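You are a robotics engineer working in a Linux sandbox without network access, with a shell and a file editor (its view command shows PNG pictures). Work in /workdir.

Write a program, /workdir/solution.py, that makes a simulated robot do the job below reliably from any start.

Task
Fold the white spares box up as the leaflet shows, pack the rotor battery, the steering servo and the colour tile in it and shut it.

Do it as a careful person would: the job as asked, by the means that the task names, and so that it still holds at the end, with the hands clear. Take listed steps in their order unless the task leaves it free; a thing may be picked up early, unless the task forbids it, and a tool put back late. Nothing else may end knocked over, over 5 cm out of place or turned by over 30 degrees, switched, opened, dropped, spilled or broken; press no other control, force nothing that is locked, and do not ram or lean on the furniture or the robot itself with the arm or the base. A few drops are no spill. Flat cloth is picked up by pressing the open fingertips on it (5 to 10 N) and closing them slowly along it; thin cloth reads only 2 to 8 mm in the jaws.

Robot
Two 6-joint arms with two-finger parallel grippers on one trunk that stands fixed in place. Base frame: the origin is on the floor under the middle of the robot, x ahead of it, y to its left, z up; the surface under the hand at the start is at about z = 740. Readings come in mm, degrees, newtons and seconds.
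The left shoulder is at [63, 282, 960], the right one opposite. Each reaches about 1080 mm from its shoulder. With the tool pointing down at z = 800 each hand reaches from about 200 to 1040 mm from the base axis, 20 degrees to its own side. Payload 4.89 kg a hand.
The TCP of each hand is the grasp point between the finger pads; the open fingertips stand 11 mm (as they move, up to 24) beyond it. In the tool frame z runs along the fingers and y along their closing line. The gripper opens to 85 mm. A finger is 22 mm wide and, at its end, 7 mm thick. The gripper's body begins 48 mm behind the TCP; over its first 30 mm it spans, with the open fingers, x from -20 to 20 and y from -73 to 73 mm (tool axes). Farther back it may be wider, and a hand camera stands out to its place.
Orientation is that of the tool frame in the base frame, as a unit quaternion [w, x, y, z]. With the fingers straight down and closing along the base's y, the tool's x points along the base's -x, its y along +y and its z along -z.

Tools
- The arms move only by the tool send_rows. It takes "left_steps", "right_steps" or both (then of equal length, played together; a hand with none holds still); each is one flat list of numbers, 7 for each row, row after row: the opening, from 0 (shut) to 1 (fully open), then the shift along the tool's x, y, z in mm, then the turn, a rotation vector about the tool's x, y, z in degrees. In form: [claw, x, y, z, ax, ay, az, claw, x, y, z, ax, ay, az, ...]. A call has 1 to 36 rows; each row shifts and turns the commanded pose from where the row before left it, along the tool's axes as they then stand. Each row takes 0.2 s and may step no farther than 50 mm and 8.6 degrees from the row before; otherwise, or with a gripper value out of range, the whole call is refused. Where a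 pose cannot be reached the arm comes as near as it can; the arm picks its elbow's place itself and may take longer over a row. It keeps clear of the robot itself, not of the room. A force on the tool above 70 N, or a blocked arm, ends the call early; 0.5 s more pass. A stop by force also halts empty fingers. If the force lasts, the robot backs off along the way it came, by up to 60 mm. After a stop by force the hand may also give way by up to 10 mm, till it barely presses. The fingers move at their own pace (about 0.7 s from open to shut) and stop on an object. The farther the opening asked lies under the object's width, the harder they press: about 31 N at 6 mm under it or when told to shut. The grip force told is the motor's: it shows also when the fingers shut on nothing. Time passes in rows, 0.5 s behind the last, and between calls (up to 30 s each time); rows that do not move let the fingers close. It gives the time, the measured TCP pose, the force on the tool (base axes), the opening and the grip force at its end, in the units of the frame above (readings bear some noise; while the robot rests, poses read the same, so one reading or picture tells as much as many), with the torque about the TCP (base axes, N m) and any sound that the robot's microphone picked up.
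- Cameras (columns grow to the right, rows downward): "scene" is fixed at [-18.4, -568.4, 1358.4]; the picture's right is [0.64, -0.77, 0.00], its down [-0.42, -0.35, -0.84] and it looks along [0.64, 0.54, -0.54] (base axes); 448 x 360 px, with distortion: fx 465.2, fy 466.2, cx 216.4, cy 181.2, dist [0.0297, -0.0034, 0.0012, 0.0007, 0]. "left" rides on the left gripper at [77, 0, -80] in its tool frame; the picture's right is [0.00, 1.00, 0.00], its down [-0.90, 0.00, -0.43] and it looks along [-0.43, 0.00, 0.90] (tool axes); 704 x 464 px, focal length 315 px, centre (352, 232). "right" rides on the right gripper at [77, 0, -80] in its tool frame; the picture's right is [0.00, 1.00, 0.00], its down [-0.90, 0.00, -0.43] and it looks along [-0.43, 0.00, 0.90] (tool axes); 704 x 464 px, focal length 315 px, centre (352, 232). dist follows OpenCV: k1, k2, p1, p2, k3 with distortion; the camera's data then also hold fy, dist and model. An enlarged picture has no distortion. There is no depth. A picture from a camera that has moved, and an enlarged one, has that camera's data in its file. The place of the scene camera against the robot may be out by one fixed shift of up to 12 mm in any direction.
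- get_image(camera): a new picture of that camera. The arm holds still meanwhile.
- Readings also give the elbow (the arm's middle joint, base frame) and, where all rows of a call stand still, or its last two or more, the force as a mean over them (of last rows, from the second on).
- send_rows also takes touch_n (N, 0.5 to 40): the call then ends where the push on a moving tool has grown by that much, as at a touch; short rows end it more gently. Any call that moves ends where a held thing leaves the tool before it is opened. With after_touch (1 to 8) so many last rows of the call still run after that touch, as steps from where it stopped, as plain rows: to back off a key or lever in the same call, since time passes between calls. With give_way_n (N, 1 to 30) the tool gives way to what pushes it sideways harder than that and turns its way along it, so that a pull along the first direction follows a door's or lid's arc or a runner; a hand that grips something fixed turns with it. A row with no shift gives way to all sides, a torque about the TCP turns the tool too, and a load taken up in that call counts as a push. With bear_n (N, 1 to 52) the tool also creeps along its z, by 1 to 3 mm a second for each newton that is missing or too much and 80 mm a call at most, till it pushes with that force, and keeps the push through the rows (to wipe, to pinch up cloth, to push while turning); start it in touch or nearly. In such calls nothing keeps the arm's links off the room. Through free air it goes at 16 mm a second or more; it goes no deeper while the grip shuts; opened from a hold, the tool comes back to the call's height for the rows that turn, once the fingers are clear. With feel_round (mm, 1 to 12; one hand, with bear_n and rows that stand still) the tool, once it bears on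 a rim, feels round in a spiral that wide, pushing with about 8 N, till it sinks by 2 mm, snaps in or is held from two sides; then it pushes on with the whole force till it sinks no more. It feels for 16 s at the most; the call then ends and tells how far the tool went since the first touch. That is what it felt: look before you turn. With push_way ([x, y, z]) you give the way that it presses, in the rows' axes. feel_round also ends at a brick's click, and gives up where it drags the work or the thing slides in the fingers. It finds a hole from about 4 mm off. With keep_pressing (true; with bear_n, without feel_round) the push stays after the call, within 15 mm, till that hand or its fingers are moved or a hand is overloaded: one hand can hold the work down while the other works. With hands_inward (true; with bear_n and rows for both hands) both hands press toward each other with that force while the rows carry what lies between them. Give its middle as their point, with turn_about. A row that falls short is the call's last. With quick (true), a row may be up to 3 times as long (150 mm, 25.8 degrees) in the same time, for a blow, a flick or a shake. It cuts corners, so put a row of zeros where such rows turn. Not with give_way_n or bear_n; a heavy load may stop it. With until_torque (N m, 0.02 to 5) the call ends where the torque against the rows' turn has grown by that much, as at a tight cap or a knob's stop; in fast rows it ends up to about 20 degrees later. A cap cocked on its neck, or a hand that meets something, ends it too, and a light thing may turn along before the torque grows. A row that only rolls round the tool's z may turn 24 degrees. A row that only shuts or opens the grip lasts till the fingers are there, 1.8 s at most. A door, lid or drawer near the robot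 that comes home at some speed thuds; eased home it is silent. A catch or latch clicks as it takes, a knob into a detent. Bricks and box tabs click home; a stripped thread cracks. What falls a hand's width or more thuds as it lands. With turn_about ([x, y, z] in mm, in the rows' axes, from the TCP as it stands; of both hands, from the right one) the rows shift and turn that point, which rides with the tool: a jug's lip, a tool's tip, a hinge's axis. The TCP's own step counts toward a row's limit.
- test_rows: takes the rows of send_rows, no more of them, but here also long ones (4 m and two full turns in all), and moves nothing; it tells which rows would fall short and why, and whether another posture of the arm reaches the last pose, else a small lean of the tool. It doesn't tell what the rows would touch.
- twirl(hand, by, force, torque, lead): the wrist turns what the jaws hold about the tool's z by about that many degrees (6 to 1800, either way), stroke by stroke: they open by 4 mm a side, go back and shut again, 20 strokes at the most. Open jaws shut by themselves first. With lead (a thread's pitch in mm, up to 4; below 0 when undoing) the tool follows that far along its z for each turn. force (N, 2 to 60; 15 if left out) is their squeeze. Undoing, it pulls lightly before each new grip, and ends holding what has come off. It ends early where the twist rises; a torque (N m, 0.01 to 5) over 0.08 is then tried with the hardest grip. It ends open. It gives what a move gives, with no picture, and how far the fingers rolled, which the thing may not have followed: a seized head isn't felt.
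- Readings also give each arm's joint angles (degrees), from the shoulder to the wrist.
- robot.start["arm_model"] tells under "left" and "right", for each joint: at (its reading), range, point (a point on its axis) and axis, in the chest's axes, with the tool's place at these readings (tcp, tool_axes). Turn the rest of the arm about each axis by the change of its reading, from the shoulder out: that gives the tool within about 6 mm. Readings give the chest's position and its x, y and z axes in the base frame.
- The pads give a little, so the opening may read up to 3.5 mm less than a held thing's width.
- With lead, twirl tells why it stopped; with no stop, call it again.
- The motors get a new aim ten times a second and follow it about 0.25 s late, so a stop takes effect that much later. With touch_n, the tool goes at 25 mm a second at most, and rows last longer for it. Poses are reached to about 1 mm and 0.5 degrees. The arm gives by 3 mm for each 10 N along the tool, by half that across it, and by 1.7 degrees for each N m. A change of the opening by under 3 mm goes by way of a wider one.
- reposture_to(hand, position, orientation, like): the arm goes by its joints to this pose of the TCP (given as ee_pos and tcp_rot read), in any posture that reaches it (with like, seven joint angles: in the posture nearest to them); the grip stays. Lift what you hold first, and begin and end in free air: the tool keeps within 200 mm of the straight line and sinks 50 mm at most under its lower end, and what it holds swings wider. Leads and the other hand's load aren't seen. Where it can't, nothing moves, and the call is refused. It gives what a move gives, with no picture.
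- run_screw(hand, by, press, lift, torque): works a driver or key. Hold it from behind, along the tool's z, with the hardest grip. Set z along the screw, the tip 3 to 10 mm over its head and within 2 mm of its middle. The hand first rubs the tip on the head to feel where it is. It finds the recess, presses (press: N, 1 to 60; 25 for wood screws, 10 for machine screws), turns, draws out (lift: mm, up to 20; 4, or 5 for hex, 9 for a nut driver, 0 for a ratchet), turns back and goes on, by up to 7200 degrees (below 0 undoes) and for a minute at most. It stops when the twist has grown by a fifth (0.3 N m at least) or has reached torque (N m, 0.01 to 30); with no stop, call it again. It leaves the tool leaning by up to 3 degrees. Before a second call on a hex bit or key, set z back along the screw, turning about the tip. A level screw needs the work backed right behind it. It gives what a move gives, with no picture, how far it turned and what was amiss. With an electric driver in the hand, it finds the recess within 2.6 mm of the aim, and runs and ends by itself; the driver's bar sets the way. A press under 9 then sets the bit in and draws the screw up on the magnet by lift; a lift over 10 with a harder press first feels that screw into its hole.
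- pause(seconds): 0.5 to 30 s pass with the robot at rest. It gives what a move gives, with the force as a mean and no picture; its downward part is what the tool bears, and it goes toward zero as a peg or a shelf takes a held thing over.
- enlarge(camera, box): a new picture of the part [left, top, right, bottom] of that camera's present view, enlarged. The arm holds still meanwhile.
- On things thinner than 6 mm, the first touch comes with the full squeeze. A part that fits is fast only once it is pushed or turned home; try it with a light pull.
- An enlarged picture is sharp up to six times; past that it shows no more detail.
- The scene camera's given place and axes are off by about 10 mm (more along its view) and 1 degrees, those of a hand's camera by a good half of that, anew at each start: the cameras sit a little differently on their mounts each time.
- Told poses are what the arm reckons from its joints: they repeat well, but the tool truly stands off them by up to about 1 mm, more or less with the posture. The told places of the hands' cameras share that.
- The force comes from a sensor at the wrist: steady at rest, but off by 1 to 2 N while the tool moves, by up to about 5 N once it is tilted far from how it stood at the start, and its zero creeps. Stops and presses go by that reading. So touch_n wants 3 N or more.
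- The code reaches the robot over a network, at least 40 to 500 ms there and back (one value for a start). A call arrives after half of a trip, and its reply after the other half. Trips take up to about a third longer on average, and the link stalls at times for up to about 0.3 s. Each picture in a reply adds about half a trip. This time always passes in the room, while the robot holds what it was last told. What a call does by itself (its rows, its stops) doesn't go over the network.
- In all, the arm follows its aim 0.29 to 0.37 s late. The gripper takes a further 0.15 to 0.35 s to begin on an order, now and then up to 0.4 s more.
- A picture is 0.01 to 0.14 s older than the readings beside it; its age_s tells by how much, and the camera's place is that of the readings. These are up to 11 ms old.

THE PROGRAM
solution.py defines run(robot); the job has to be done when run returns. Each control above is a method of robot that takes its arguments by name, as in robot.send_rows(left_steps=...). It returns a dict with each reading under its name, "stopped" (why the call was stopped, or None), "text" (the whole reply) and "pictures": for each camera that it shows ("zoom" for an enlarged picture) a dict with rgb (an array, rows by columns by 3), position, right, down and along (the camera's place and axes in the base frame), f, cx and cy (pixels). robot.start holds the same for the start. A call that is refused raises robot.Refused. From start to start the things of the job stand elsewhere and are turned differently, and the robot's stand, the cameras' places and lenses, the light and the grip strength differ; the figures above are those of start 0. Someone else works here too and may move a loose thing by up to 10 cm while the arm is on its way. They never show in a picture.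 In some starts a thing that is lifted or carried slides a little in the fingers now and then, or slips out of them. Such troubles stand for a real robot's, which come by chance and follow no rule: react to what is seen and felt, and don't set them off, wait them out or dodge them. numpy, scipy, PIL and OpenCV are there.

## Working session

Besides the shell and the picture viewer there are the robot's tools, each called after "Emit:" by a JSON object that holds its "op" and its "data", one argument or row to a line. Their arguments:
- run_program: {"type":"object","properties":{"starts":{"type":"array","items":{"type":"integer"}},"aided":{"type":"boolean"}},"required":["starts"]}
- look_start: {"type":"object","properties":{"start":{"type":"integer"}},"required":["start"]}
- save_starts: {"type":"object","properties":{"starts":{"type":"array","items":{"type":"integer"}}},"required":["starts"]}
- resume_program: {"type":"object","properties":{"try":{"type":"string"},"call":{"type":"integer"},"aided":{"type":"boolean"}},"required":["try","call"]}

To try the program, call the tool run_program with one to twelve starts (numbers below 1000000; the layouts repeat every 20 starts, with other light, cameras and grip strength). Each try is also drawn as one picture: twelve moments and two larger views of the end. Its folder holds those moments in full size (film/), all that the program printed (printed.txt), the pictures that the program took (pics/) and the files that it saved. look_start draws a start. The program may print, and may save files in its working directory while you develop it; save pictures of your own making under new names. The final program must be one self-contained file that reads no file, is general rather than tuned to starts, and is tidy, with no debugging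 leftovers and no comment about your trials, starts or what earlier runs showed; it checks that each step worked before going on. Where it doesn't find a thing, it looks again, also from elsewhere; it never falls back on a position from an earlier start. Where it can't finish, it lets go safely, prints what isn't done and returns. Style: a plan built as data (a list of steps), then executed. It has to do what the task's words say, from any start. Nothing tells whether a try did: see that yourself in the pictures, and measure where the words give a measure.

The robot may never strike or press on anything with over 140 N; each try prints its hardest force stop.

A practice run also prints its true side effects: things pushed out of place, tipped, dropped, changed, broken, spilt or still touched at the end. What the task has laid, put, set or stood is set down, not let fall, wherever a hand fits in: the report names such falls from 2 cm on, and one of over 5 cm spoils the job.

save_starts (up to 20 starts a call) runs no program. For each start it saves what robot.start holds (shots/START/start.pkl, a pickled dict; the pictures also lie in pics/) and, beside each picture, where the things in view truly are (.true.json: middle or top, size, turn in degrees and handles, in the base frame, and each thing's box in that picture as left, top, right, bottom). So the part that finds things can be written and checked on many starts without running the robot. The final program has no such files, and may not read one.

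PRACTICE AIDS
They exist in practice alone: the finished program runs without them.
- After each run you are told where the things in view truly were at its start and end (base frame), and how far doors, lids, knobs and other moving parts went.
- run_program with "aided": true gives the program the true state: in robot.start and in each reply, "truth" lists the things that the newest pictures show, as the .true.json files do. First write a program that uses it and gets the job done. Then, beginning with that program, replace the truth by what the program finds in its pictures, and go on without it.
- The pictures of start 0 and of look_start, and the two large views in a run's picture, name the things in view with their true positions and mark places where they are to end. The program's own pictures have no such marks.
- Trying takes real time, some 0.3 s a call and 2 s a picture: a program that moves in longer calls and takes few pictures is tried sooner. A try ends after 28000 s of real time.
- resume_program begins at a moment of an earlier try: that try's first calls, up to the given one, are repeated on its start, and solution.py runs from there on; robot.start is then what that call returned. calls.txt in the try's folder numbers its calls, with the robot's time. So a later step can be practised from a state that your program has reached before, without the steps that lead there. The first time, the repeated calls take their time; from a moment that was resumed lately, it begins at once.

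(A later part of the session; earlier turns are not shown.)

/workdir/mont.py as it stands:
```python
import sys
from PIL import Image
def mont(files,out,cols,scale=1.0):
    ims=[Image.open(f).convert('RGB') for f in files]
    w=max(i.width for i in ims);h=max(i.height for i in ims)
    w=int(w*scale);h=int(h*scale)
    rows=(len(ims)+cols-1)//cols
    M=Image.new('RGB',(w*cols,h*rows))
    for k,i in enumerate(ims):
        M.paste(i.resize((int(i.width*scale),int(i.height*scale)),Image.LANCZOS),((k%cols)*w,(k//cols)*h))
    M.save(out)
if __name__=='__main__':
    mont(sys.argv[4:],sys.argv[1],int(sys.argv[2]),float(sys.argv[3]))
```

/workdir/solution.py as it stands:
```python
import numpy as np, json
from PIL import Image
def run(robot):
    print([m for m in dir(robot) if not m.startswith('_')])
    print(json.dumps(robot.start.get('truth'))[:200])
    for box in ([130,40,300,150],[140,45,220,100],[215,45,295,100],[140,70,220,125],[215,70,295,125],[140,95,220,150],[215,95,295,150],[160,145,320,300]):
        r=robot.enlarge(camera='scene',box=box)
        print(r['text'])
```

View /workdir/v/a.png

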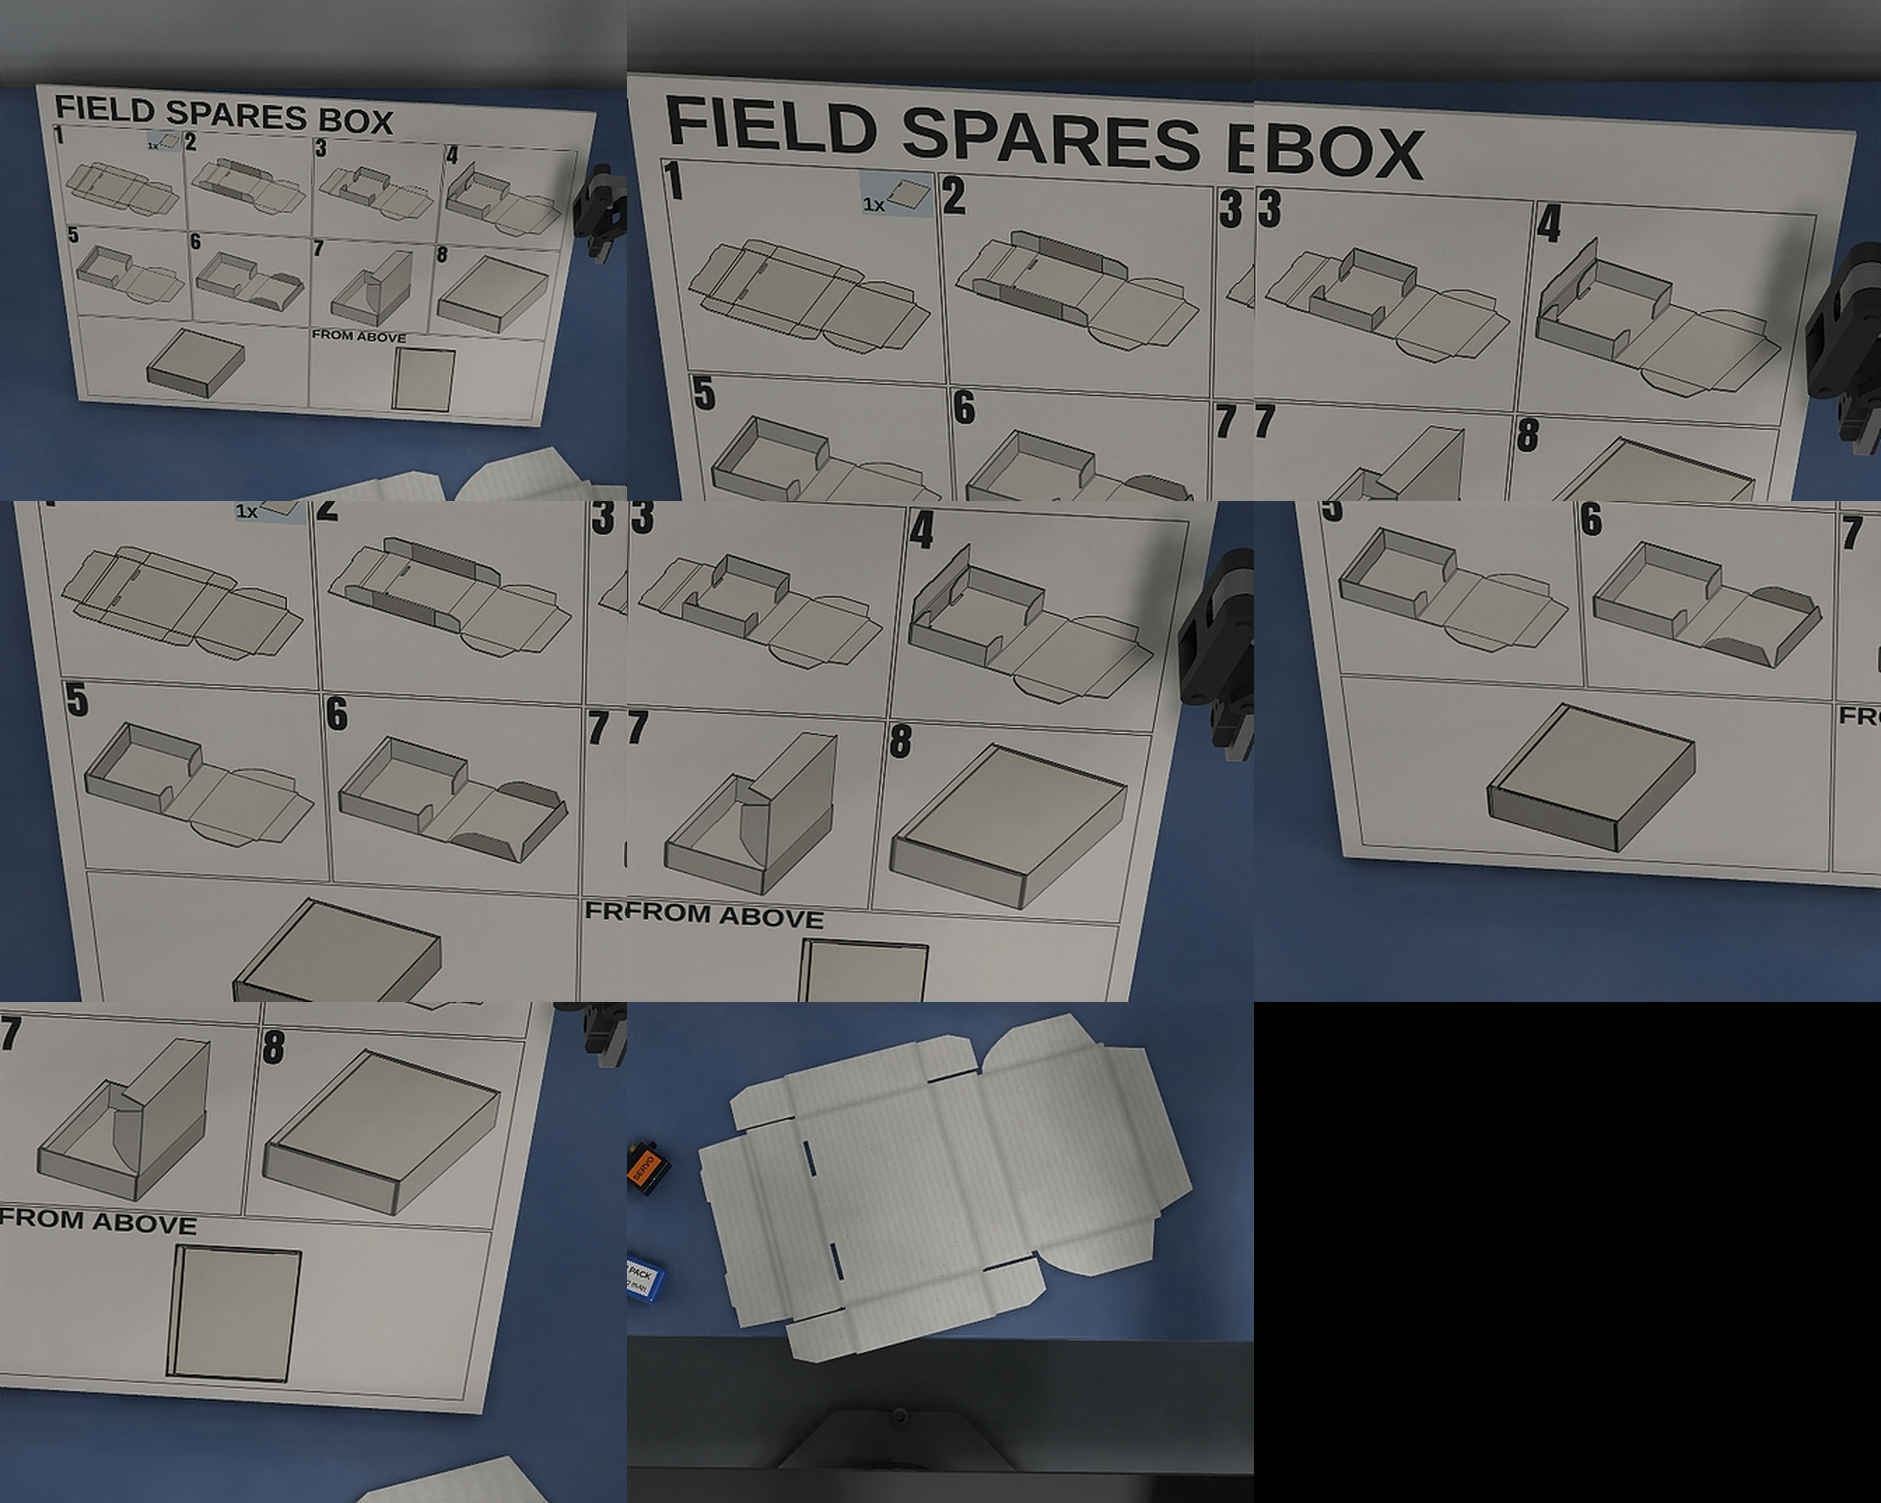

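```bash
cd /workdir; cat > geo.py <<'E'
import json,collections
import numpy as np
D=collections.defaultdict(lambda:collections.defaultdict(list))
for s in range(20):
    T={}
    for c in ['scene','left','right']:
        for t in json.load(open(f'shots/{s}/pics/000_{c}.true.json'))['things']:
            T[t['name']]=t
    b=T['white spares box'];a=np.radians(b['yaw']+180)
    R=np.array([[np.cos(a),-np.sin(a),0],[np.sin(a),np.cos(a),0],[0,0,1]])
    c=np.array(b['centre']);c[2]=740
    out=[]
    for n,t in T.items():
        if 'moves' in t:
            for k in ['centre','pivot']: D[n][k].append(R.T@(np.array(t[k])-c))
            D[n]['axis'].append(R.T@np.array(t['axis']))
            if 'handles' in t: D[n]['h'].append(R.T@(np.array(t['handles'][0])-c))
        elif n in('rotor battery','steering servo','colour tile','leaflet'): out.append((n[:6],np.round(R.T@(np.array(t['centre'])-c))[:2].tolist()))
    print(s,b['centre'],(b['yaw']+360)%360-180,out)
for n in sorted(D):
    print(n,len(D[n]['centre']),{k:np.round(np.mean(v,0),1).tolist() for k,v in D[n].items()})
E
python3 geo.py; python3 mont.py v/a.png 3 0.8 $(for i in 1 2 3 4 5 6; do echo shots/$i/pics/000_left.png shots/$i/pics/000_right.png; done)
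```

```text
0 [482.0, 30.0, 741.0] 23.0 [('rotor ', [170.0, 224.0]), ('steeri', [231.0, 126.0]), ('colour', [-56.0, -435.0])]
1 [425.0, 19.0, 741.0] 16.0 [('rotor ', [-12.0, 264.0]), ('steeri', [88.0, 227.0]), ('colour', [-69.0, -419.0]), ('leafle', [310.0, -59.0])]
2 [527.0, 102.0, 741.0] -5.0 [('rotor ', [46.0, 223.0]), ('steeri', [68.0, 344.0]), ('colour', [125.0, -368.0])]
3 [553.0, 44.0, 741.0] 1.0 [('rotor ', [97.0, 246.0]), ('steeri', [-90.0, 225.0]), ('colour', [-112.0, -331.0])]
4 [466.0, -17.0, 741.0] 3.0 [('rotor ', [30.0, 360.0]), ('steeri', [-10.0, 250.0]), ('colour', [-139.0, -287.0]), ('leafle', [291.0, 71.0])]
5 [575.0, -45.0, 741.0] 30.0 [('rotor ', [178.0, 263.0]), ('steeri', [221.0, 154.0]), ('colour', [-37.0, -407.0])]
6 [518.0, 137.0, 741.0] 11.0 [('rotor ', [17.0, 245.0]), ('steeri', [91.0, 260.0]), ('colour', [-58.0, -364.0])]
7 [409.0, 69.0, 741.0] -5.0 [('rotor ', [-64.0, 258.0]), ('steeri', [83.0, 220.0]), ('colour', [69.0, -399.0]), ('leafle', [364.0, 77.0])]
8 [461.0, 31.0, 741.0] -2.0 [('rotor ', [47.0, 216.0]), ('steeri', [118.0, 308.0]), ('colour', [45.0, -377.0]), ('leafle', [332.0, -76.0])]
9 [592.0, 107.0, 741.0] 1.0 [('rotor ', [-15.0, 229.0]), ('steeri', [-103.0, 222.0]), ('colour', [53.0, -343.0]), ('leafle', [261.0, -168.0])]
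10 [551.0, 3.0, 741.0] -26.0 [('rotor ', [-124.0, 257.0]), ('steeri', [-50.0, 390.0]), ('colour', [223.0, -305.0])]
11 [495.0, -23.0, 741.0] -2.0 [('rotor ', [-123.0, 293.0]), ('steeri', [8.0, 242.0]), ('colour', [-77.0, -356.0]), ('leafle', [245.0, 55.0])]
12 [524.0, -39.0, 741.0] -7.0 [('rotor ', [-61.0, 305.0]), ('steeri', [40.0, 295.0]), ('colour', [83.0, -402.0]), ('leafle', [331.0, 38.0])]
13 [515.0, 92.0, 741.0] -16.0 [('rotor ', [-131.0, 292.0]), ('steeri', [32.0, 372.0]), ('colour', [104.0, -354.0]), ('leafle', [288.0, 1.0])]
14 [436.0, -12.0, 741.0] -3.0 [('rotor ', [158.0, 294.0]), ('steeri', [28.0, 263.0]), ('colour', [223.0, -319.0])]
15 [415.0, 31.0, 741.0] -6.0 [('rotor ', [-67.0, 298.0]), ('steeri', [227.0, 200.0]), ('colour', [7.0, -382.0]), ('leafle', [337.0, -87.0])]
16 [506.0, 48.0, 741.0] 10.0 [('rotor ', [108.0, 333.0]), ('steeri', [156.0, 243.0]), ('colour', [-55.0, -353.0]), ('leafle', [287.0, 13.0])]
17 [461.0, 46.0, 741.0] -17.0 [('rotor ', [-47.0, 247.0]), ('steeri', [68.0, 238.0]), ('colour', [121.0, -361.0])]
18 [421.0, 99.0, 741.0] -3.0 [('rotor ', [47.0, 273.0]), ('steeri', [-92.0, 250.0]), ('colour', [143.0, -370.0]), ('leafle', [383.0, 13.0])]
19 [560.0, 117.0, 741.0] 8.0 [('rotor ', [-17.0, 252.0]), ('steeri', [42.0, 361.0]), ('colour', [-127.0, -352.0])]
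white spares box back wall 20 {'centre': [0.1, -95.3, 1.0], 'pivot': [-0.0, -71.6, 1.0], 'axis': [-1.0, -0.0, 0.0]}
white spares box front wall 12 {'centre': [-0.1, 95.2, 1.0], 'pivot': [-0.2, 71.5, 1.0], 'axis': [1.0, 0.0, 0.0]}
white spares box inner wall 15 {'centre': [-0.1, 148.5, 1.0], 'pivot': [-0.1, 125.4, 1.0], 'axis': [1.0, 0.0, 0.0], 'h': [-0.2, 163.7, 1.0]}
white spares box left back ear 18 {'centre': [119.8, -94.6, 1.0], 'pivot': [120.8, -68.2, 1.0], 'axis': [-1.0, -0.0, 0.0], 'h': [110.4, -114.8, 1.0]}
white spares box left front ear 12 {'centre': [119.8, 97.4, 1.0], 'pivot': [120.5, 68.4, 1.0], 'axis': [1.0, 0.0, 0.0], 'h': [110.3, 120.3, 1.0]}
white spares box left lid wing 20 {'centre': [109.7, -188.1, 1.0], 'pivot': [92.0, -185.5, 1.0], 'axis': [0.0, -1.0, 0.0], 'h': [122.9, -198.9, 1.0]}
white spares box left side 16 {'centre': [120.1, 0.1, 1.0], 'pivot': [96.5, -0.0, 1.0], 'axis': [0.0, -1.0, 0.0]}
white spares box lid 20 {'centre': [0.1, -185.4, 1.0], 'pivot': [0.0, -118.7, 1.0], 'axis': [-1.0, -0.0, 0.0]}
white spares box lid flap 20 {'centre': [0.0, -270.7, 1.0], 'pivot': [0.1, -251.7, 1.0], 'axis': [-1.0, -0.0, 0.0], 'h': [0.0, -282.6, 1.0]}
white spares box right back ear 14 {'centre': [-119.8, -94.9, 1.0], 'pivot': [-120.7, -68.4, 1.0], 'axis': [-1.0, -0.0, 0.0], 'h': [-115.6, -114.9, 1.0]}
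white spares box right front ear 4 {'centre': [-120.2, 97.6, 1.0], 'pivot': [-121.0, 68.4, 1.0], 'axis': [1.0, 0.0, 0.0], 'h': [-115.8, 120.1, 1.0]}
white spares box right lid wing 16 {'centre': [-109.8, -188.3, 1.0], 'pivot': [-92.1, -185.5, 1.0], 'axis': [-0.0, 1.0, 0.0], 'h': [-123.0, -199.1, 1.0]}
white spares box right side 5 {'centre': [-120.1, -0.3, 1.0], 'pivot': [-96.5, -0.3, 1.0], 'axis': [-0.0, 1.0, 0.0]}
white spares box wall top 15 {'centre': [-0.1, 122.2, 1.0], 'pivot': [0.0, 118.6, 1.0], 'axis': [1.0, 0.0, 0.0]}
```

View /workdir/runs/002_start1/film.png

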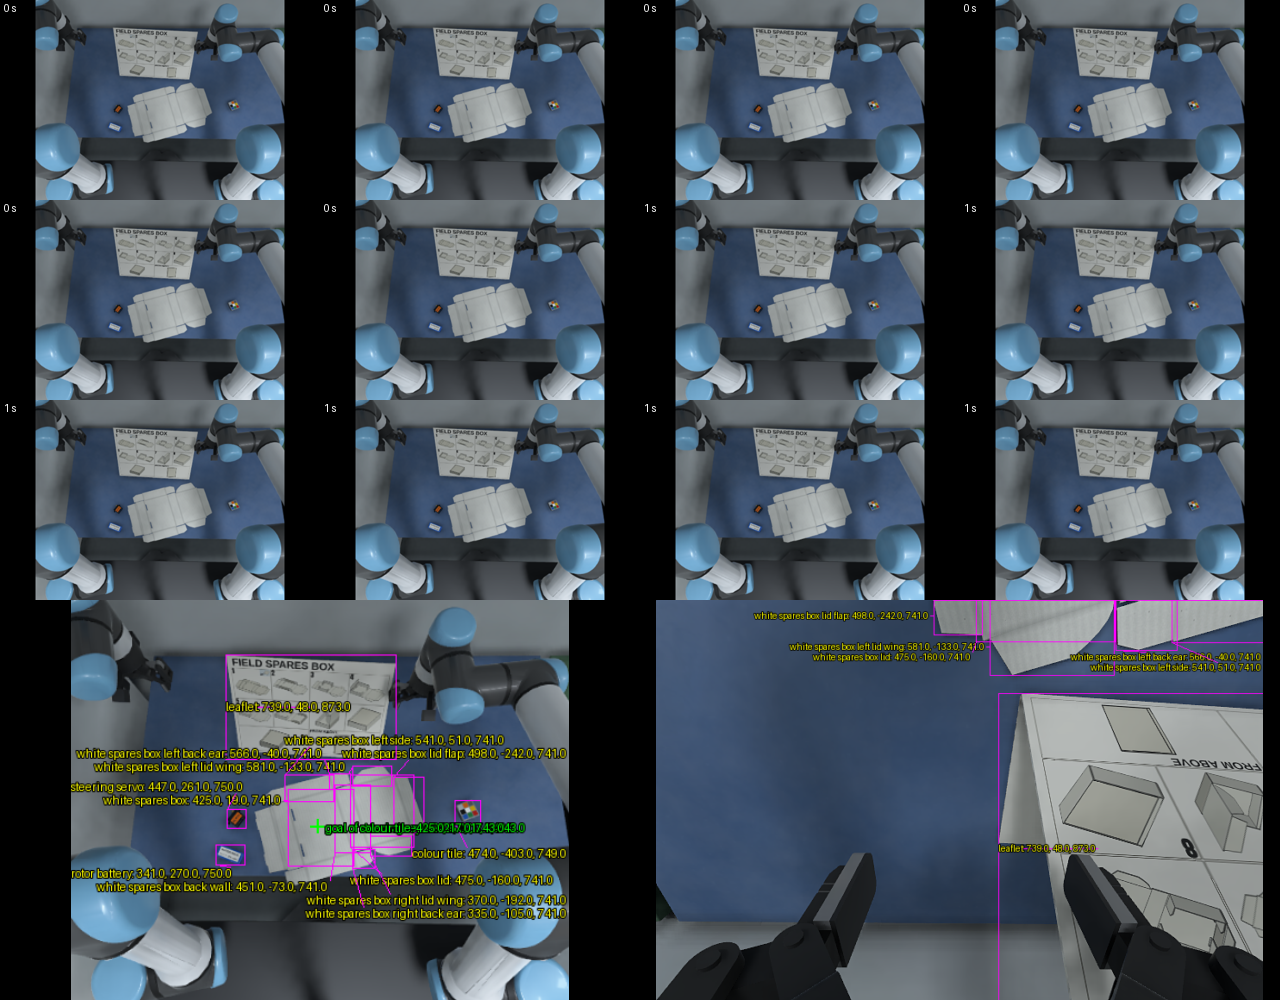

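```bash
cd /workdir; python3 -c "import mujoco; print(mujoco.__version__)"; cat > lib.py <<'E'
import numpy as np, json, math
from scipy.spatial.transform import Rotation as Rot
np.set_printoptions(precision=1,suppress=True,linewidth=160)
HANDS=('left','right')
def quat2R(q): return Rot.from_quat([q[1],q[2],q[3],q[0]]).as_matrix()
def R2quat(R):
    q=Rot.from_matrix(R).as_quat(); return [float(q[3]),float(q[0]),float(q[1]),float(q[2])]
def rot(axis,deg):
    a=np.array({'x':(1,0,0),'y':(0,1,0),'z':(0,0,1)}[axis] if isinstance(axis,str) else axis,float)
    return Rot.from_rotvec(a/np.linalg.norm(a)*np.radians(deg)).as_matrix()
DOWN=np.diag([-1.,1,-1])
class Bot:
    def __init__(s,robot):
        s.r=robot; s.last=robot.start; s.truth={}
        s.cmd={}; s.take(robot.start)
        for h in HANDS: s.sync(h); 
        s.claw={h:min(1,s.last[h+'_opening']/85) for h in HANDS}
    def take(s,rep):
        s.last={**s.last,**rep}
        for t in rep.get('truth',[]) or []: s.truth[t['name'].replace('white spares box','').strip() or 'box']=t
        return rep
    def pose(s,h): return np.array(s.last[h+'_ee_pos'],float),quat2R(s.last[h+'_tcp_rot'])
    def sync(s,h): s.cmd[h]=s.pose(h)
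    def force(s,h): return np.array(s.last[h+'_force'])
E
cat > e.py <<'E'
import time
def run(robot):
    b=Bot(robot)
    t=time.time()
    r=robot.send_rows(left_steps=[1,0,-40,0,0,0,0]*4+[1,-30,0,0,0,0,0]*3,right_steps=[1,0,0,0,0,0,0]*7)
    print(time.time()-t,r.keys(),list(r['pictures']),r['text'])
    t=time.time()
    r=robot.send_rows(left_steps=[1,0,-40,0,0,0,0]*4)
    print(time.time()-t,r.keys(),list(r['pictures']),r['text'])
    t=time.time()
    r=robot.get_image(camera='left')
    print(time.time()-t,r.keys(),list(r['pictures']),r['text'])
    print([x['name'] for x in r['truth']])
    r=robot.pause(seconds=1)
    print(time.time()-t,r.keys(),list(r['pictures']),r['text'])
    print([x['name'] for x in r.get('truth',[])])
    r=robot.test_rows(left_steps=[1,0,-40,0,0,0,0]*4)
    print(r)
    r=robot.test_rows(left_steps=[1,0,-400,0,0,0,0]*2)
    print(r)
    try:
        r=robot.send_rows(left_steps=[1,0,-10,0,0,0,0],foo=1)
    except Exception as e: print(e)
E
cat lib.py e.py > solution.py
```

```text
3.10.0
```

Emit:
{"op": "run_program", "data": {
  "starts": [3],
  "aided": true
}}

```text
start 3: the program ran to its end; ended at 7 s after 7 calls; force stops 0; side effects: none; picture: runs/003_start3/film.png
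truly, at the start (base frame, mm): white spares box middle [553.0, 44.0, 741.0], turned -179.0 degrees; rotor battery middle [646.0, 292.0, 750.0], turned 35.0 degrees; white spares box inside top [553.0, 42.0, 743.0], turned -179.0 degrees; steering servo middle [459.0, 267.0, 750.0], turned 69.0 degrees; colour tile middle [447.0, -289.0, 749.0], turned 167.0 degrees; white spares box left lid wing middle [665.0, -143.0, 741.0], turned to 0.0 degrees (shut 90.0, open 0.0); white spares box lid flap middle [556.0, -227.0, 741.0], turned to 0.0 degrees (shut 90.0, open 0.0); white spares box lid middle [555.0, -142.0, 741.0], turned to -0.0 degrees (shut 90.0, open 0.0); white spares box left back ear middle [674.0, -50.0, 741.0], turned to 0.0 degrees (shut 90.0, open 0.0); white spares box inner wall middle [551.0, 192.0, 741.0], turned to 0.0 degrees (shut 90.0, open 0.0); white spares box wall top middle [551.0, 166.0, 741.0], turned to -0.0 degrees (shut 90.0, open 0.0); white spares box back wall middle [554.0, -52.0, 741.0], turned to -0.0 degrees (shut 90.0, open 0.0); white spares box front wall middle [552.0, 139.0, 741.0], turned to -0.0 degrees (shut 90.0, open 0.0); white spares box right lid wing middle [445.0, -146.0, 741.0], turned to 0.0 degrees (shut 90.0, open 0.0); white spares box right front ear middle [432.0, 140.0, 741.0], turned to -0.0 degrees (shut 90.0, open 0.0); white spares box left front ear middle [672.0, 142.0, 741.0], turned to -0.0 degrees (shut 90.0, open 0.0)
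truly, at the end (base frame, mm): white spares box middle [553.0, 44.0, 741.0], turned -179.0 degrees; rotor battery middle [646.0, 292.0, 750.0], turned 35.0 degrees; white spares box inside top [553.0, 42.0, 743.0], turned -179.0 degrees; steering servo middle [459.0, 267.0, 750.0], turned 69.0 degrees; colour tile middle [447.0, -289.0, 749.0], turned 167.0 degrees; white spares box left lid wing middle [665.0, -143.0, 741.0], turned to 0.0 degrees (shut 90.0, open 0.0); white spares box lid flap middle [556.0, -227.0, 741.0], turned to 0.0 degrees (shut 90.0, open 0.0); white spares box lid middle [555.0, -142.0, 741.0], turned to -0.0 degrees (shut 90.0, open 0.0); white spares box left side middle [673.0, 45.0, 741.0], turned to 0.0 degrees (shut 90.0, open 0.0); white spares box left back ear middle [674.0, -50.0, 741.0], turned to 0.0 degrees (shut 90.0, open 0.0); white spares box back wall middle [554.0, -52.0, 741.0], turned to -0.0 degrees (shut 90.0, open 0.0); white spares box left front ear middle [672.0, 142.0, 741.0], turned to -0.0 degrees (shut 90.0, open 0.0); leaflet middle [883.0, 76.0, 873.0], turned -72.0 degrees; white spares box front wall middle [552.0, 139.0, 741.0], turned to -0.0 degrees (shut 90.0, open 0.0); white spares box wall top middle [551.0, 166.0, 741.0], turned to -0.0 degrees (shut 90.0, open 0.0); white spares box inner wall middle [551.0, 192.0, 741.0], turned to 0.0 degrees (shut 90.0, open 0.0)
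truly, parts that move: white spares box left lid wing turns from 90 (shut) to 0 (open) degrees: 0 at the start, 0 to 0 on the way, 0 at the end; white spares box lid flap turns from 90 (shut) to 0 (open) degrees: 0 at the start, 0 to 0 on the way, 0 at the end; white spares box lid turns from 90 (shut) to 0 (open) degrees: -0 at the start, -0 to -0 on the way, -0 at the end; white spares box left back ear turns from 90 (shut) to 0 (open) degrees: 0 at the start, 0 to 0 on the way, 0 at the end; white spares box inner wall turns from 90 (shut) to 0 (open) degrees: 0 at the start, 0 to 0 on the way, 0 at the end; white spares box wall top turns from 90 (shut) to 0 (open) degrees: -0 at the start, -0 to -0 on the way, -0 at the end; white spares box back wall turns from 90 (shut) to 0 (open) degrees: -0 at the start, -0 to -0 on the way, -0 at the end; white spares box front wall turns from 90 (shut) to 0 (open) degrees: -0 at the start, -0 to -0 on the way, -0 at the end
servo', 'centre': [459.0, 267.0, 750.0], 'size': [54.0, 42.0, 20.0], 'yaw': 69.0, 'tilt': 0, 'foot_top_z': [740.0, 760.0]}, {'name': 'colour tile', 'centre': [447.0, -289.0, 749.0], 'size': [50.0, 50.0, 18.0], 'yaw': 167.0, 'tilt': 0, 'foot_top_z': [740.0, 758.0]}, {'name': 'white spares box left lid wing', 'centre': [665.0, -143.0, 741.0], 'handles': [[678.0, -154.0, 741.0]], 'moves': 'turns', 'axis': [0.01, -1.0, 0.0], 'pivot': [647.0, -141.0, 741.0], 'now': 0.0, 'shut_open': [90.0, 0.0]}, {'name': 'white spares box lid flap', 'centre': [556.0, -227.0, 741.0], 'handles': [[556.0, -239.0, 741.0]], 'moves': 'turns', 'axis': [-1.0, -0.01, 0.0], 'pivot': [556.0, -208.0, 741.0], 'now': 0.0, 'shut_open': [90.0, 0.0]}, {'name': 'white spares box lid', 'centre': [555.0, -142.0, 741.0], 'moves': 'turns', 'axis':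 [-1.0, -0.01, 0.0], 'pivot': [554.0, -75.0, 741.0], 'now': -0.0, 'shut_open': [90.0, 0.0]}, {'name': 'white spares box left side', 'centre': [673.0, 45.0, 741.0], 'moves': 'turns', 'axis': [0.01, -1.0, 0.0], 'pivot': [649.0, 45.0, 741.0], 'now': 0.0, 'shut_open': [90.0, 0.0]}, {'name': 'white spares box left back ear', 'centre': [674.0, -50.0, 741.0], 'handles': [[665.0, -70.0, 741.0]], 'moves': 'turns', 'axis': [-1.0, -0.01, 0.0], 'pivot': [674.0, -23.0, 741.0], 'now': 0.0, 'shut_open': [90.0, 0.0]}, {'name': 'white spares box back wall', 'centre': [554.0, -52.0, 741.0], 'moves': 'turns', 'axis': [-1.0, -0.01, 0.0], 'pivot': [554.0, -28.0, 741.0], 'now': -0.0, 'shut_open': [90.0, 0.0]}, {'name': 'white spares box left front ear', 'centre': [672.0, 142.0, 741.0], 'handles': [[662.0, 165.0, 741.0]], 'moves': 'turns', 'axis': [1.0, 0.01, 0.0], 'pivot': [673.0, 113.0, 741.0], 'now': -0.0, 'shut_open': [90.0, 0.0]}, {'name': 'leaflet', 'centre': [883.0, 76.0, 873.0], 'size': [420.0, 193.0, 265.0], 'yaw': -72.0, 'tilt': 0, 'foot_top_z': [740.0, 1005.0]}, {'name': 'white spares box front wall', 'centre': [552.0, 139.0, 741.0], 'moves': 'turns', 'axis': [1.0, 0.01, 0.0], 'pivot': [552.0, 115.0, 741.0], 'now': -0.0, 'shut_open': [90.0, 0.0]}, {'name': 'white spares box wall top', 'centre': [551.0, 166.0, 741.0], 'moves': 'turns', 'axis': [1.0, 0.01, 0.0], 'pivot': [552.0, 162.0, 741.0], 'now': -0.0, 'shut_open': [90.0, 0.0]}, {'name': 'white spares box inner wall', 'centre': [551.0, 192.0, 741.0], 'handles': [[551.0, 207.0, 741.0]], 'moves': 'turns', 'axis': [1.0, 0.01, 0.0], 'pivot': [551.0, 169.0, 741.0], 'now': 0.0, 'shut_open': [90.0, 0.0]}], 'pictures': {}}
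```

```bash
cd /workdir; cut -c1-420 runs/003_start3/printed.txt; cat runs/003_start3/calls.txt; ls runs/003_start3/pics
```

```text
1.7437856197357178 dict_keys(['stopped', 'text', 'clock', 'left_ee_pos', 'left_tcp_rot', 'left_force', 'left_ft_torque', 'left_opening', 'left_grip_force', 'left_joint angles', 'left_elbow', 'right_ee_pos', 'right_tcp_rot', 'right_force', 'right_ft_torque', 'right_opening', 'right_grip_force', 'right_joint angles', 'right_elbow', "left joints allow a turn about the tool's z of", "right joints allow a turn about the t
left_ee_pos: [637.5, 177.0, 1034.0]
left_tcp_rot: [-0.001, 0.002, 1.0, 0.0]
left_force: [0.0, -0.4, -0.2]
left_ft_torque: [0.04, -0.01, -0.01]
left_opening: 85.2
left_grip_force: 0.1
left_joint angles: [10.5, 17.9, 0.0, 85.1, 102.9, 90.0, 10.3]
left_elbow: [187.1, 389.0, 1363.9]
right_ee_pos: [692.3, -258.6, 971.8]
right_tcp_rot: [0.0, 0.0, 1.0, 0.0]
right_force: [-0.5, 0.0, 0.3]
right_ft_torque: [0.0, -0.07, 0.01]
right_opening: 85.2
right_grip_force: 0.1
right_joint angles: [2.5, 23.7, 0.0, 86.5, 110.2, 90.0, 2.5]
right_elbow: [229.9, -405.9, 1348.9]
left joints allow a turn about the tool's z of: [180.0, -160.0]
right joints allow a turn about the tool's z of: [170.0, -170.0]
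chest position: [0.2, -0.0, 960.2]
chest axes: [[1.0, -0.0001, -0.0001], [0.0001, 1.0, 0.0], [0.0001, 0.0, 1.0]]
1.2161662578582764 dict_keys(['stopped', 'text', 'clock', 'left_ee_pos', 'left_tcp_rot', 'left_force', 'left_ft_torque', 'left_opening', 'left_grip_force', 'left_joint angles', 'left_elbow', 'right_ee_pos', 'right_tcp_rot', 'right_force', 'right_ft_torque', 'right_opening', 'right_grip_force', 'right_joint angles', 'right_elbow', "left joints allow a turn about the tool's z of", 'chest position', 'chest axes', 'truth
left_ee_pos: [636.9, 16.6, 1033.7]
left_tcp_rot: [0.0, 0.002, 1.0, 0.001]
left_force: [0.0, 0.4, -0.5]
left_ft_torque: [-0.08, 0.01, 0.0]
left_opening: 85.2
left_grip_force: 0.0
left_joint angles: [24.0, 28.6, 0.0, 69.8, 98.4, 90.1, 23.9]
left_elbow: [243.0, 330.9, 1333.0]
right_ee_pos: [692.1, -258.9, 971.8]
right_tcp_rot: [0.0, 0.0, 1.0, 0.0]
right_force: [-0.3, 0.0, 0.0]
right_ft_torque: [0.02, -0.05, 0.0]
right_opening: 85.2
right_grip_force: 0.0
right_joint angles: [2.5, 23.7, 0.0, 86.5, 110.2, 90.0, 2.5]
right_elbow: [229.9, -405.9, 1348.9]
left joints allow a turn about the tool's z of: [190.0, -150.0]
chest position: [0.1, -0.0, 960.2]
chest axes: [[1.0, -0.0001, 0.0], [0.0001, 1.0, 0.0], [0.0, 0.0, 1.0]]
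1.393106460571289 dict_keys(['stopped', 'text', 'taken', 'truth', 'pictures']) ['left'] taken
['white spares box', 'rotor battery', 'white spares box inside', 'steering servo', 'colour tile', 'white spares box left lid wing', 'white spares box lid flap', 'white spares box lid', 'white spares box left side', 'white spares box left back ear', 'white spares box back wall', 'white spares box left front ear', 'leaflet', 'white spares box front wall', 'white spares box wall top', 'white spares box inner wall']
2.3779032230377197 dict_keys(['stopped', 'text', 'clock', 'left_ee_pos', 'left_tcp_rot', 'left_force', 'left_mean force', 'left_ft_torque', 'left_opening', 'left_grip_force', 'left_joint angles', 'left_elbow', 'right_ee_pos', 'right_tcp_rot', 'right_force', 'right_mean force', 'right_ft_torque', 'right_opening', 'right_grip_force', 'right_joint angles', 'right_elbow', 'chest position', 'chest axes', 'truth', 'picture
left_ee_pos: [636.9, 16.6, 1033.6]
left_tcp_rot: [0.0, 0.001, 1.0, 0.0]
left_force: [0.0, 0.3, -0.2]
left_mean force: [-0.14, 0.22, -0.17]
left_ft_torque: [-0.04, 0.0, 0.0]
left_opening: 85.2
left_grip_force: 0.0
left_joint angles: [24.0, 28.6, 0.0, 69.9, 98.5, 90.0, 23.9]
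left_elbow: [243.0, 330.9, 1333.0]
right_ee_pos: [692.2, -258.5, 971.8]
right_tcp_rot: [0.0, 0.0, 1.0, 0.0]
right_force: [-0.1, 0.5, -0.1]
right_mean force: [-0.23, 0.3, 0.02]
right_ft_torque: [-0.07, -0.02, 0.0]
right_opening: 85.2
right_grip_force: 0.2
right_joint angles: [2.5, 23.7, 0.0, 86.5, 110.2, 90.0, 2.5]
right_elbow: [229.9, -405.9, 1348.9]
chest position: [0.1, -0.0, 960.2]
chest axes: [[1.0, 0.0, 0.0], [0.0, 1.0, 0.0], [0.0, 0.0, 1.0]]
['white spares box', 'rotor battery', 'white spares box inside', 'steering servo', 'colour tile', 'white spares box left lid wing', 'white spares box lid flap', 'white spares box lid', 'white spares box left side', 'white spares box left back ear', 'white spares box back wall', 'white spares box left front ear', 'leaflet', 'white spares box front wall', 'white spares box wall top', 'white spares box inner wall']
{'stopped': None, 'text': 'every row is in reach', 'every row is in reach': '', 'truth': [{'name': 'white spares box', 'centre': [553.0, 44.0, 741.0], 'size': [193.0, 143.0, 3.0], 'yaw': -179.0, 'tilt': 0, 'foot_top_z': [740.0, 743.0]}, {'name': 'rotor battery', 'centre': [646.0, 292.0, 750.0], 'size': [75.0, 35.0, 20.0], 'yaw': 35.0, 'tilt': 0, 'foot_top_z': [740.0, 760.0]}, {'name': 'white spares box inside', 'top'
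{'stopped': None, 'text': 'left hand would fall short: row 1, 2 (row 1: the arm would meet the other arm; short by 200.0 mm and 0.0 degrees; no clear posture reaches the last pose from here)', 'left hand would fall short': 'row 1, 2 (row 1: the arm would meet the other arm; short by 200.0 mm and 0.0 degrees; no clear posture reaches the last pose from here)', 'truth': [{'name': 'white spares box', 'centre': [553.0, 4
1 2.1 s send_rows
2 3.8 s send_rows
3 3.9 s get_image
4 5.5 s pause
5 5.5 s test_rows
6 5.6 s test_rows
7 6.5 s send_rows
000_left.json
000_left.png
000_right.json
000_right.png
000_scene.json
000_scene.png
003_left.json
003_left.png
```

```bash
cd /workdir; cat >> lib.py <<'E'
    def rows(s,legs,mm,deg):
        """legs: list of dict hand->(pos,R,claw). returns dict hand->list of rows"""
        hs=sorted({h for l in legs for h in l})
        cur={h:(*s.pose(h),s.claw[h]) for h in hs}
        out={h:[] for h in hs}
        for l in legs:
            n=l.get('n',1) if False else 1
            for h in l:
                p,R,c=l[h]; p0,R0,c0=cur[h]
                n=max(n,math.ceil(np.linalg.norm(p-p0)/mm-1e-6),math.ceil(np.degrees(Rot.from_matrix(R0.T@R).magnitude())/deg-1e-6))
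            for h in hs:
                p0,R0,c0=cur[h]; p,R,c=l.get(h,cur[h])
                if c is None: c=c0
                w=Rot.from_matrix(R0.T@R).as_rotvec()/n
                Rk=R0
                for k in range(n):
                    out[h].append([float(c),*(Rk.T@(p-p0)/n).tolist(),*np.degrees(w).tolist()])
                    Rk=Rk@Rot.from_rotvec(w).as_matrix()
                cur[h]=(np.array(p,float),R,c)
        return out
    def go(s,legs,mm=30,deg=7,**kw):
        if isinstance(legs,dict): legs=[legs]
        out=s.rows(legs,mm,deg)
        n=len(next(iter(out.values())))
        for i in range(0,n,36):
            rep=s.take(s.r.send_rows(**{h+'_steps':sum(v[i:i+36],[]) for h,v in out.items()},**kw))
            for h,v in out.items(): s.claw[h]=v[i:i+36][-1][0]
            if rep['stopped']: break
        return rep
    def say(s,tag,hs=HANDS):
        print(tag,'t=%.0f'%s.last['clock'],s.last['stopped'] or '',*[f"| {h[0]} {s.pose(h)[0]} F{s.force(h)} o{s.last[h+'_opening']}" for h in hs], s.last.get('sound',''))
    def pic(s,cam): return s.take(s.r.get_image(camera=cam))['pictures'][cam]
E
cat > e.py <<'E'
def run(robot):
    b=Bot(robot)
    Rc=DOWN@rot('y',25.5)
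    def campose(p,R): return np.array(p)-R@np.array([77,0,-80.]),R
    p,R=campose([553,90,1000],Rc)
    b.go({'left':(p,R,1)}); b.say('look'); pic=b.pic('left'); print(pic['along'],pic['position'])
    robot.enlarge(camera='left',box=[300,30,520,200]);robot.enlarge(camera='left',box=[300,260,520,430])
    b.go({'left':(np.array([480,400,900.]),DOWN,0)})
    p,R=campose([553,-100,1000],Rc)
    b.go({'right':(p,R,1)}); b.say('look'); b.pic('right')
    b.go({'left':(np.array([480,400,780.]),DOWN,0),'right':(np.array([555,-140,780.]),DOWN,0)})
    r=b.go({'left':(np.array([480,400,750.]),DOWN,0)},mm=2,touch_n=3);b.say('touch'); print(r['text'])
    r=b.take(robot.pause(seconds=1)); b.say('pause')
    p,R=b.pose('left')
    r=b.go({'left':(p-[0,0,4],R,0)});b.say('4 more')
    r=b.take(robot.pause(seconds=2)); b.say('pause')
    r=b.take(robot.send_rows(left_steps=[0]*21)); b.say('zero rows')
    r=b.take(robot.send_rows(left_steps=[0]*21)); b.say('zero rows')
    r=b.take(robot.send_rows(right_steps=[0]*21)); b.say('zero rows other')
    r=b.go({'right':(np.array([555,-140,750.]),DOWN,0)},mm=2,touch_n=3);b.say('touch')
    r=b.take(robot.send_rows(right_steps=[0]*21,bear_n=15,keep_pressing=True)); b.say('bear'); print(r['text'])
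    r=b.take(robot.pause(seconds=2)); b.say('pause')
    b.go({'left':(np.array([480,400,790.]),DOWN,1)}); b.say('up')
    r=b.go({'left':(np.array([480,400,740.]),DOWN,1)},mm=2,touch_n=3);b.say('touch open')
    b.go({'left':(np.array([480,400,790.]),DOWN,0.5)}); b.say('up')
    r=b.go({'left':(np.array([480,400,740.]),DOWN,0.5)},mm=2,touch_n=3);b.say('touch half')
    # look at the right gripper from the left hand
    Rl=rot('z',-90)@DOWN@rot('y',-40)
    p,R=campose([555,110,900],Rl)
    b.go([{'left':(np.array([480,400,950.]),DOWN,1)},{'left':(p,R,1)}]); b.say('look'); pic=b.pic('left'); print(pic['along'],pic['position'])
    robot.enlarge(camera='left',box=[220,80,480,330])
E
cat lib.py e.py > solution.py
```

```text
(no output)
```

Emit:
{"op": "run_program", "data": {
  "starts": [3],
  "aided": true
}}

```text
start 3: the program ran to its end; ended at 45 s after 25 calls; force stops 0; side effects: fs box lid is still touched; picture: runs/004_start3/film.png
truly, at the start (base frame, mm): white spares box middle [553.0, 44.0, 741.0], turned -179.0 degrees; rotor battery middle [646.0, 292.0, 750.0], turned 35.0 degrees; white spares box inside top [553.0, 42.0, 743.0], turned -179.0 degrees; steering servo middle [459.0, 267.0, 750.0], turned 69.0 degrees; colour tile middle [447.0, -289.0, 749.0], turned 167.0 degrees; white spares box left lid wing middle [665.0, -143.0, 741.0], turned to 0.0 degrees (shut 90.0, open 0.0); white spares box lid flap middle [556.0, -227.0, 741.0], turned to 0.0 degrees (shut 90.0, open 0.0); white spares box lid middle [555.0, -142.0, 741.0], turned to -0.0 degrees (shut 90.0, open 0.0); white spares box left back ear middle [674.0, -50.0, 741.0], turned to 0.0 degrees (shut 90.0, open 0.0); white spares box inner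 wall middle [551.0, 192.0, 741.0], turned to 0.0 degrees (shut 90.0, open 0.0); white spares box wall top middle [551.0, 166.0, 741.0], turned to -0.0 degrees (shut 90.0, open 0.0); white spares box back wall middle [554.0, -52.0, 741.0], turned to -0.0 degrees (shut 90.0, open 0.0); white spares box front wall middle [552.0, 139.0, 741.0], turned to -0.0 degrees (shut 90.0, open 0.0); white spares box right lid wing middle [445.0, -146.0, 741.0], turned to 0.0 degrees (shut 90.0, open 0.0); white spares box right front ear middle [432.0, 140.0, 741.0], turned to -0.0 degrees (shut 90.0, open 0.0); white spares box left front ear middle [672.0, 142.0, 741.0], turned to -0.0 degrees (shut 90.0, open 0.0)
truly, at the end (base frame, mm): white spares box middle [553.0, 44.0, 742.0], turned -179.0 degrees; rotor battery middle [646.0, 292.0, 750.0], turned 35.0 degrees; steering servo middle [459.0, 267.0, 750.0], turned 69.0 degrees; colour tile middle [447.0, -289.0, 749.0], turned 167.0 degrees; white spares box lid middle [555.0, -141.0, 741.0], turned to 0.0 degrees (shut 90.0, open 0.0); white spares box lid flap middle [556.0, -227.0, 741.0], turned to 0.1 degrees (shut 90.0, open 0.0); white spares box back wall middle [554.0, -51.0, 741.0], turned to -0.0 degrees (shut 90.0, open 0.0); white spares box left lid wing middle [665.0, -143.0, 741.0], turned to 0.1 degrees (shut 90.0, open 0.0); white spares box right lid wing middle [445.0, -146.0, 741.0], turned to 0.1 degrees (shut 90.0, open 0.0); white spares box left back ear middle [674.0, -49.0, 742.0], turned to -0.0 degrees (shut 90.0, open 0.0); white spares box right back ear middle [434.0, -52.0, 742.0], turned to -0.0 degrees (shut 90.0, open 0.0); white spares box left side middle [673.0, 45.0, 742.0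], turned to -0.0 degrees (shut 90.0, open 0.0); white spares box right side middle [433.0, 43.0, 742.0], turned to -0.0 degrees (shut 90.0, open 0.0); white spares box front wall middle [552.0, 139.0, 741.0], turned to 0.0 degrees (shut 90.0, open 0.0); white spares box wall top middle [552.0, 166.0, 741.0], turned to 0.0 degrees (shut 90.0, open 0.0); white spares box right front ear middle [432.0, 140.0, 741.0], turned to 0.0 degrees (shut 90.0, open 0.0)
truly, parts that move: white spares box left lid wing turns from 90 (shut) to 0 (open) degrees: 0 at the start, 0 to 0.1 on the way, 0.1 at the end; white spares box lid flap turns from 90 (shut) to 0 (open) degrees: 0 at the start, 0 to 0.1 on the way, 0.1 at the end; white spares box lid turns from 90 (shut) to 0 (open) degrees: -0 at the start, -0 to -0 on the way, 0 at the end; white spares box left back ear turns from 90 (shut) to 0 (open) degrees: 0 at the start, 0 to 0 on the way, -0 at the end; white spares box inner wall turns from 90 (shut) to 0 (open) degrees: 0 at the start, 0 to 0 on the way, 0 at the end; white spares box wall top turns from 90 (shut) to 0 (open) degrees: -0 at the start, -0 to -0 on the way, 0 at the end; white spares box back wall turns from 90 (shut) to 0 (open) degrees: -0 at the start, -0 to -0 on the way, -0 at the end; white spares box front wall turns from 90 (shut) to 0 (open) degrees: -0 at the start, -0 to -0 on the way, 0 at the end
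2] o0.0 
zero rows t=20  | l [480.  399.8 763.9] F[-2.7 -0.3 10.8] o0.0 | r [ 554.2 -139.8  780.3] F[0.  0.3 0.1] o0.0 
zero rows other t=22  | l [480.  399.8 763.9] F[-2.8 -0.2 10.8] o0.0 | r [ 554.2 -139.8  780.3] F[0.  0.4 0.1] o0.0 
touch t=24 stopped in row 10 (right hand): the force on the tool changed by as much as was asked; the commanded pose now lies on the row's line, as far along as the tool got | l [480.  399.9 764. ] F[0.1 0.2 0.7] o0.0 | r [ 554.9 -139.7  766.9] F[-0.1  0.4  0.3] o0.0 
bear t=26  | l [479.8 399.9 764.1] F[0.3 0.2 0. ] o0.0 | r [ 554.8 -139.7  766.5] F[-4.2 -1.3 14.9] o0.0 
clock: 25.6
left_ee_pos: [479.8, 399.9, 764.1]
left_tcp_rot: [0.0, -0.001, 1.0, -0.003]
left_force: [0.3, 0.2, 0.0]
left_mean force: [0.03, 0.3, 0.07]
left_ft_torque: [-0.03, 0.05, 0.01]
left_opening: 0.0
left_grip_force: 17.5
left_joint angles: [-16.1, 18.6, 0.0, 136.8, 155.3, 89.6, -16.0]
left_elbow: [191.9, 451.2, 1363.2]
right_ee_pos: [554.8, -139.7, 766.5]
right_tcp_rot: [-0.002, -0.001, 1.0, -0.001]
right_force: [-4.2, -1.3, 14.9]
right_mean force: [-3.89, -1.21, 13.24]
right_still pressing with: 15
right_ft_torque: [-0.08, 0.04, -0.01]
right_opening: 0.0
right_grip_force: 15.1
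right_joint angles: [15.9, 31.2, 0.0, 112.2, 143.2, 90.0, 15.8]
right_elbow: [270.0, -353.0, 1323.0]
right joints allow a turn about the tool's z of: [160.0, -190.0]
chest position: [-0.2, -0.0, 960.2]
chest axes: [[1.0, 0.0, 0.0004], [0.0, 1.0, 0.0], [-0.0004, 0.0, 1.0]]
pause t=28  | l [479.8 399.9 764.1] F[0.  0.1 0.3] o0.0 | r [ 554.9 -139.7  766.5] F[-4.7 -1.5 14.8] o0.0 
up t=30  | l [480.4 399.6 789.9] F[-0.1 -0.1 -0.4] o85.2 | r [ 554.9 -139.7  766.5] F[-4.3 -1.2 15.2] o0.0 
touch open t=35 stopped in row 22 (left hand): the force on the tool changed by as much as was asked; the commanded pose now lies on the row's line, as far along as the tool got | l [480.2 400.3 750.9] F[ 0.1 -0.1  0.4] o85.2 | r [ 554.9 -139.6  766.5] F[-4.1 -1.4 14.7] o0.0 
up t=36  | l [480.3 400.2 789.8] F[ 0.2 -0.1 -0.4] o43.2 | r [ 554.9 -139.6  766.5] F[-4.2 -1.3 15.1] o0.0 
touch half t=40 stopped in row 16 (left hand): the force on the tool changed by as much as was asked; the commanded pose now lies on the row's line, as far along as the tool got | l [480.2 400.4 762.3] F[-0.5 -0.1  0.1] o43.2 | r [ 555.  -139.6  766.5] F[-4.  -1.  14.8] o0.0 
look t=45  | l [553.3  -1.4 888.9] F[-1.3 -1.2 -1.2] o85.2 | r [ 555.  -139.6  766.5] F[-3.5 -0.6 14.7] o0.0 
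[-0.  -0.9 -0.4] [554.3 108.7 900.3]
```

```bash
cd /workdir; grep -E "t=" runs/004_start3/printed.txt | cut -c1-260 | head -9; ls runs/004_start3/pics/*.png; python3 mont.py v/a.png 2 1.2 runs/004_start3/pics/0{02,07}_*.png runs/004_start3/pics/02*.png
```

```text
look t=3  | l [587.4  90.4 894.8] F[0.4 0.  0.2] o85.2 | r [ 692.3 -258.8  971.7] F[-0.2  0.1 -0.5] o85.2 
look t=8  | l [480.  399.2 899.4] F[-0.1 -0.1  0. ] o0.0 | r [ 587.8 -100.6  894.8] F[-0.6 -0.3 -0.7] o85.2 
touch t=13 stopped in row 10 (left hand): the force on the tool changed by as much as was asked; the commanded pose now lies on the row's line, as far along as the tool got | l [480.1 399.8 764. ] F[-0.1  0.2 -0.2] o0.0 | r [ 554.4 -139.7  780.2] F[-0.1  0.5  
pause t=14  | l [480.  399.9 764. ] F[-0.5  0.4  0.1] o0.0 | r [ 554.4 -139.7  780.2] F[-0.2  0.5  0.3] o0.0 
4 more t=15  | l [480.  399.8 763.9] F[-2.9 -0.1 10.9] o0.0 | r [ 554.2 -139.8  780.3] F[-0.1  0.5  0.1] o0.0 
pause t=18  | l [480.  399.8 763.9] F[-2.7 -0.1 11.1] o0.0 | r [ 554.2 -139.8  780.3] F[-0.2  0.4  0. ] o0.0 
zero rows t=19  | l [480.  399.8 763.9] F[-2.7 -0.1 10.8] o0.0 | r [ 554.2 -139.8  780.3] F[0.  0.3 0.2] o0.0 
zero rows t=20  | l [480.  399.8 763.9] F[-2.7 -0.3 10.8] o0.0 | r [ 554.2 -139.8  780.3] F[0.  0.3 0.1] o0.0 
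zero rows other t=22  | l [480.  399.8 763.9] F[-2.8 -0.2 10.8] o0.0 | r [ 554.2 -139.8  780.3] F[0.  0.4 0.1] o0.0 
runs/004_start3/pics/000_left.png
runs/004_start3/pics/000_right.png
runs/004_start3/pics/000_scene.png
runs/004_start3/pics/002_left.png
runs/004_start3/pics/003_zoom.png
runs/004_start3/pics/004_zoom.png
runs/004_start3/pics/008_right.png
runs/004_start3/pics/031_left.png
runs/004_start3/pics/032_zoom.pngTraceback (most recent call last):
  File "/workdir/mont.py", line 13, in <module>
    mont(sys.argv[4:],sys.argv[1],int(sys.argv[2]),float(sys.argv[3]))
    ~~~~^^^^^^^^^^^^^^^^^^^^^^^^^^^^^^^^^^^^^^^^^^^^^^^^^^^^^^^^^^^^^^
  File "/workdir/mont.py", line 4, in mont
    ims=[Image.open(f).convert('RGB') for f in files]
         ~~~~~~~~~~^^^
    fp = builtins.open(filename, "rb")
FileNotFoundError: [Errno 2] No such file or directory: 'runs/004_start3/pics/007_*.png'
```

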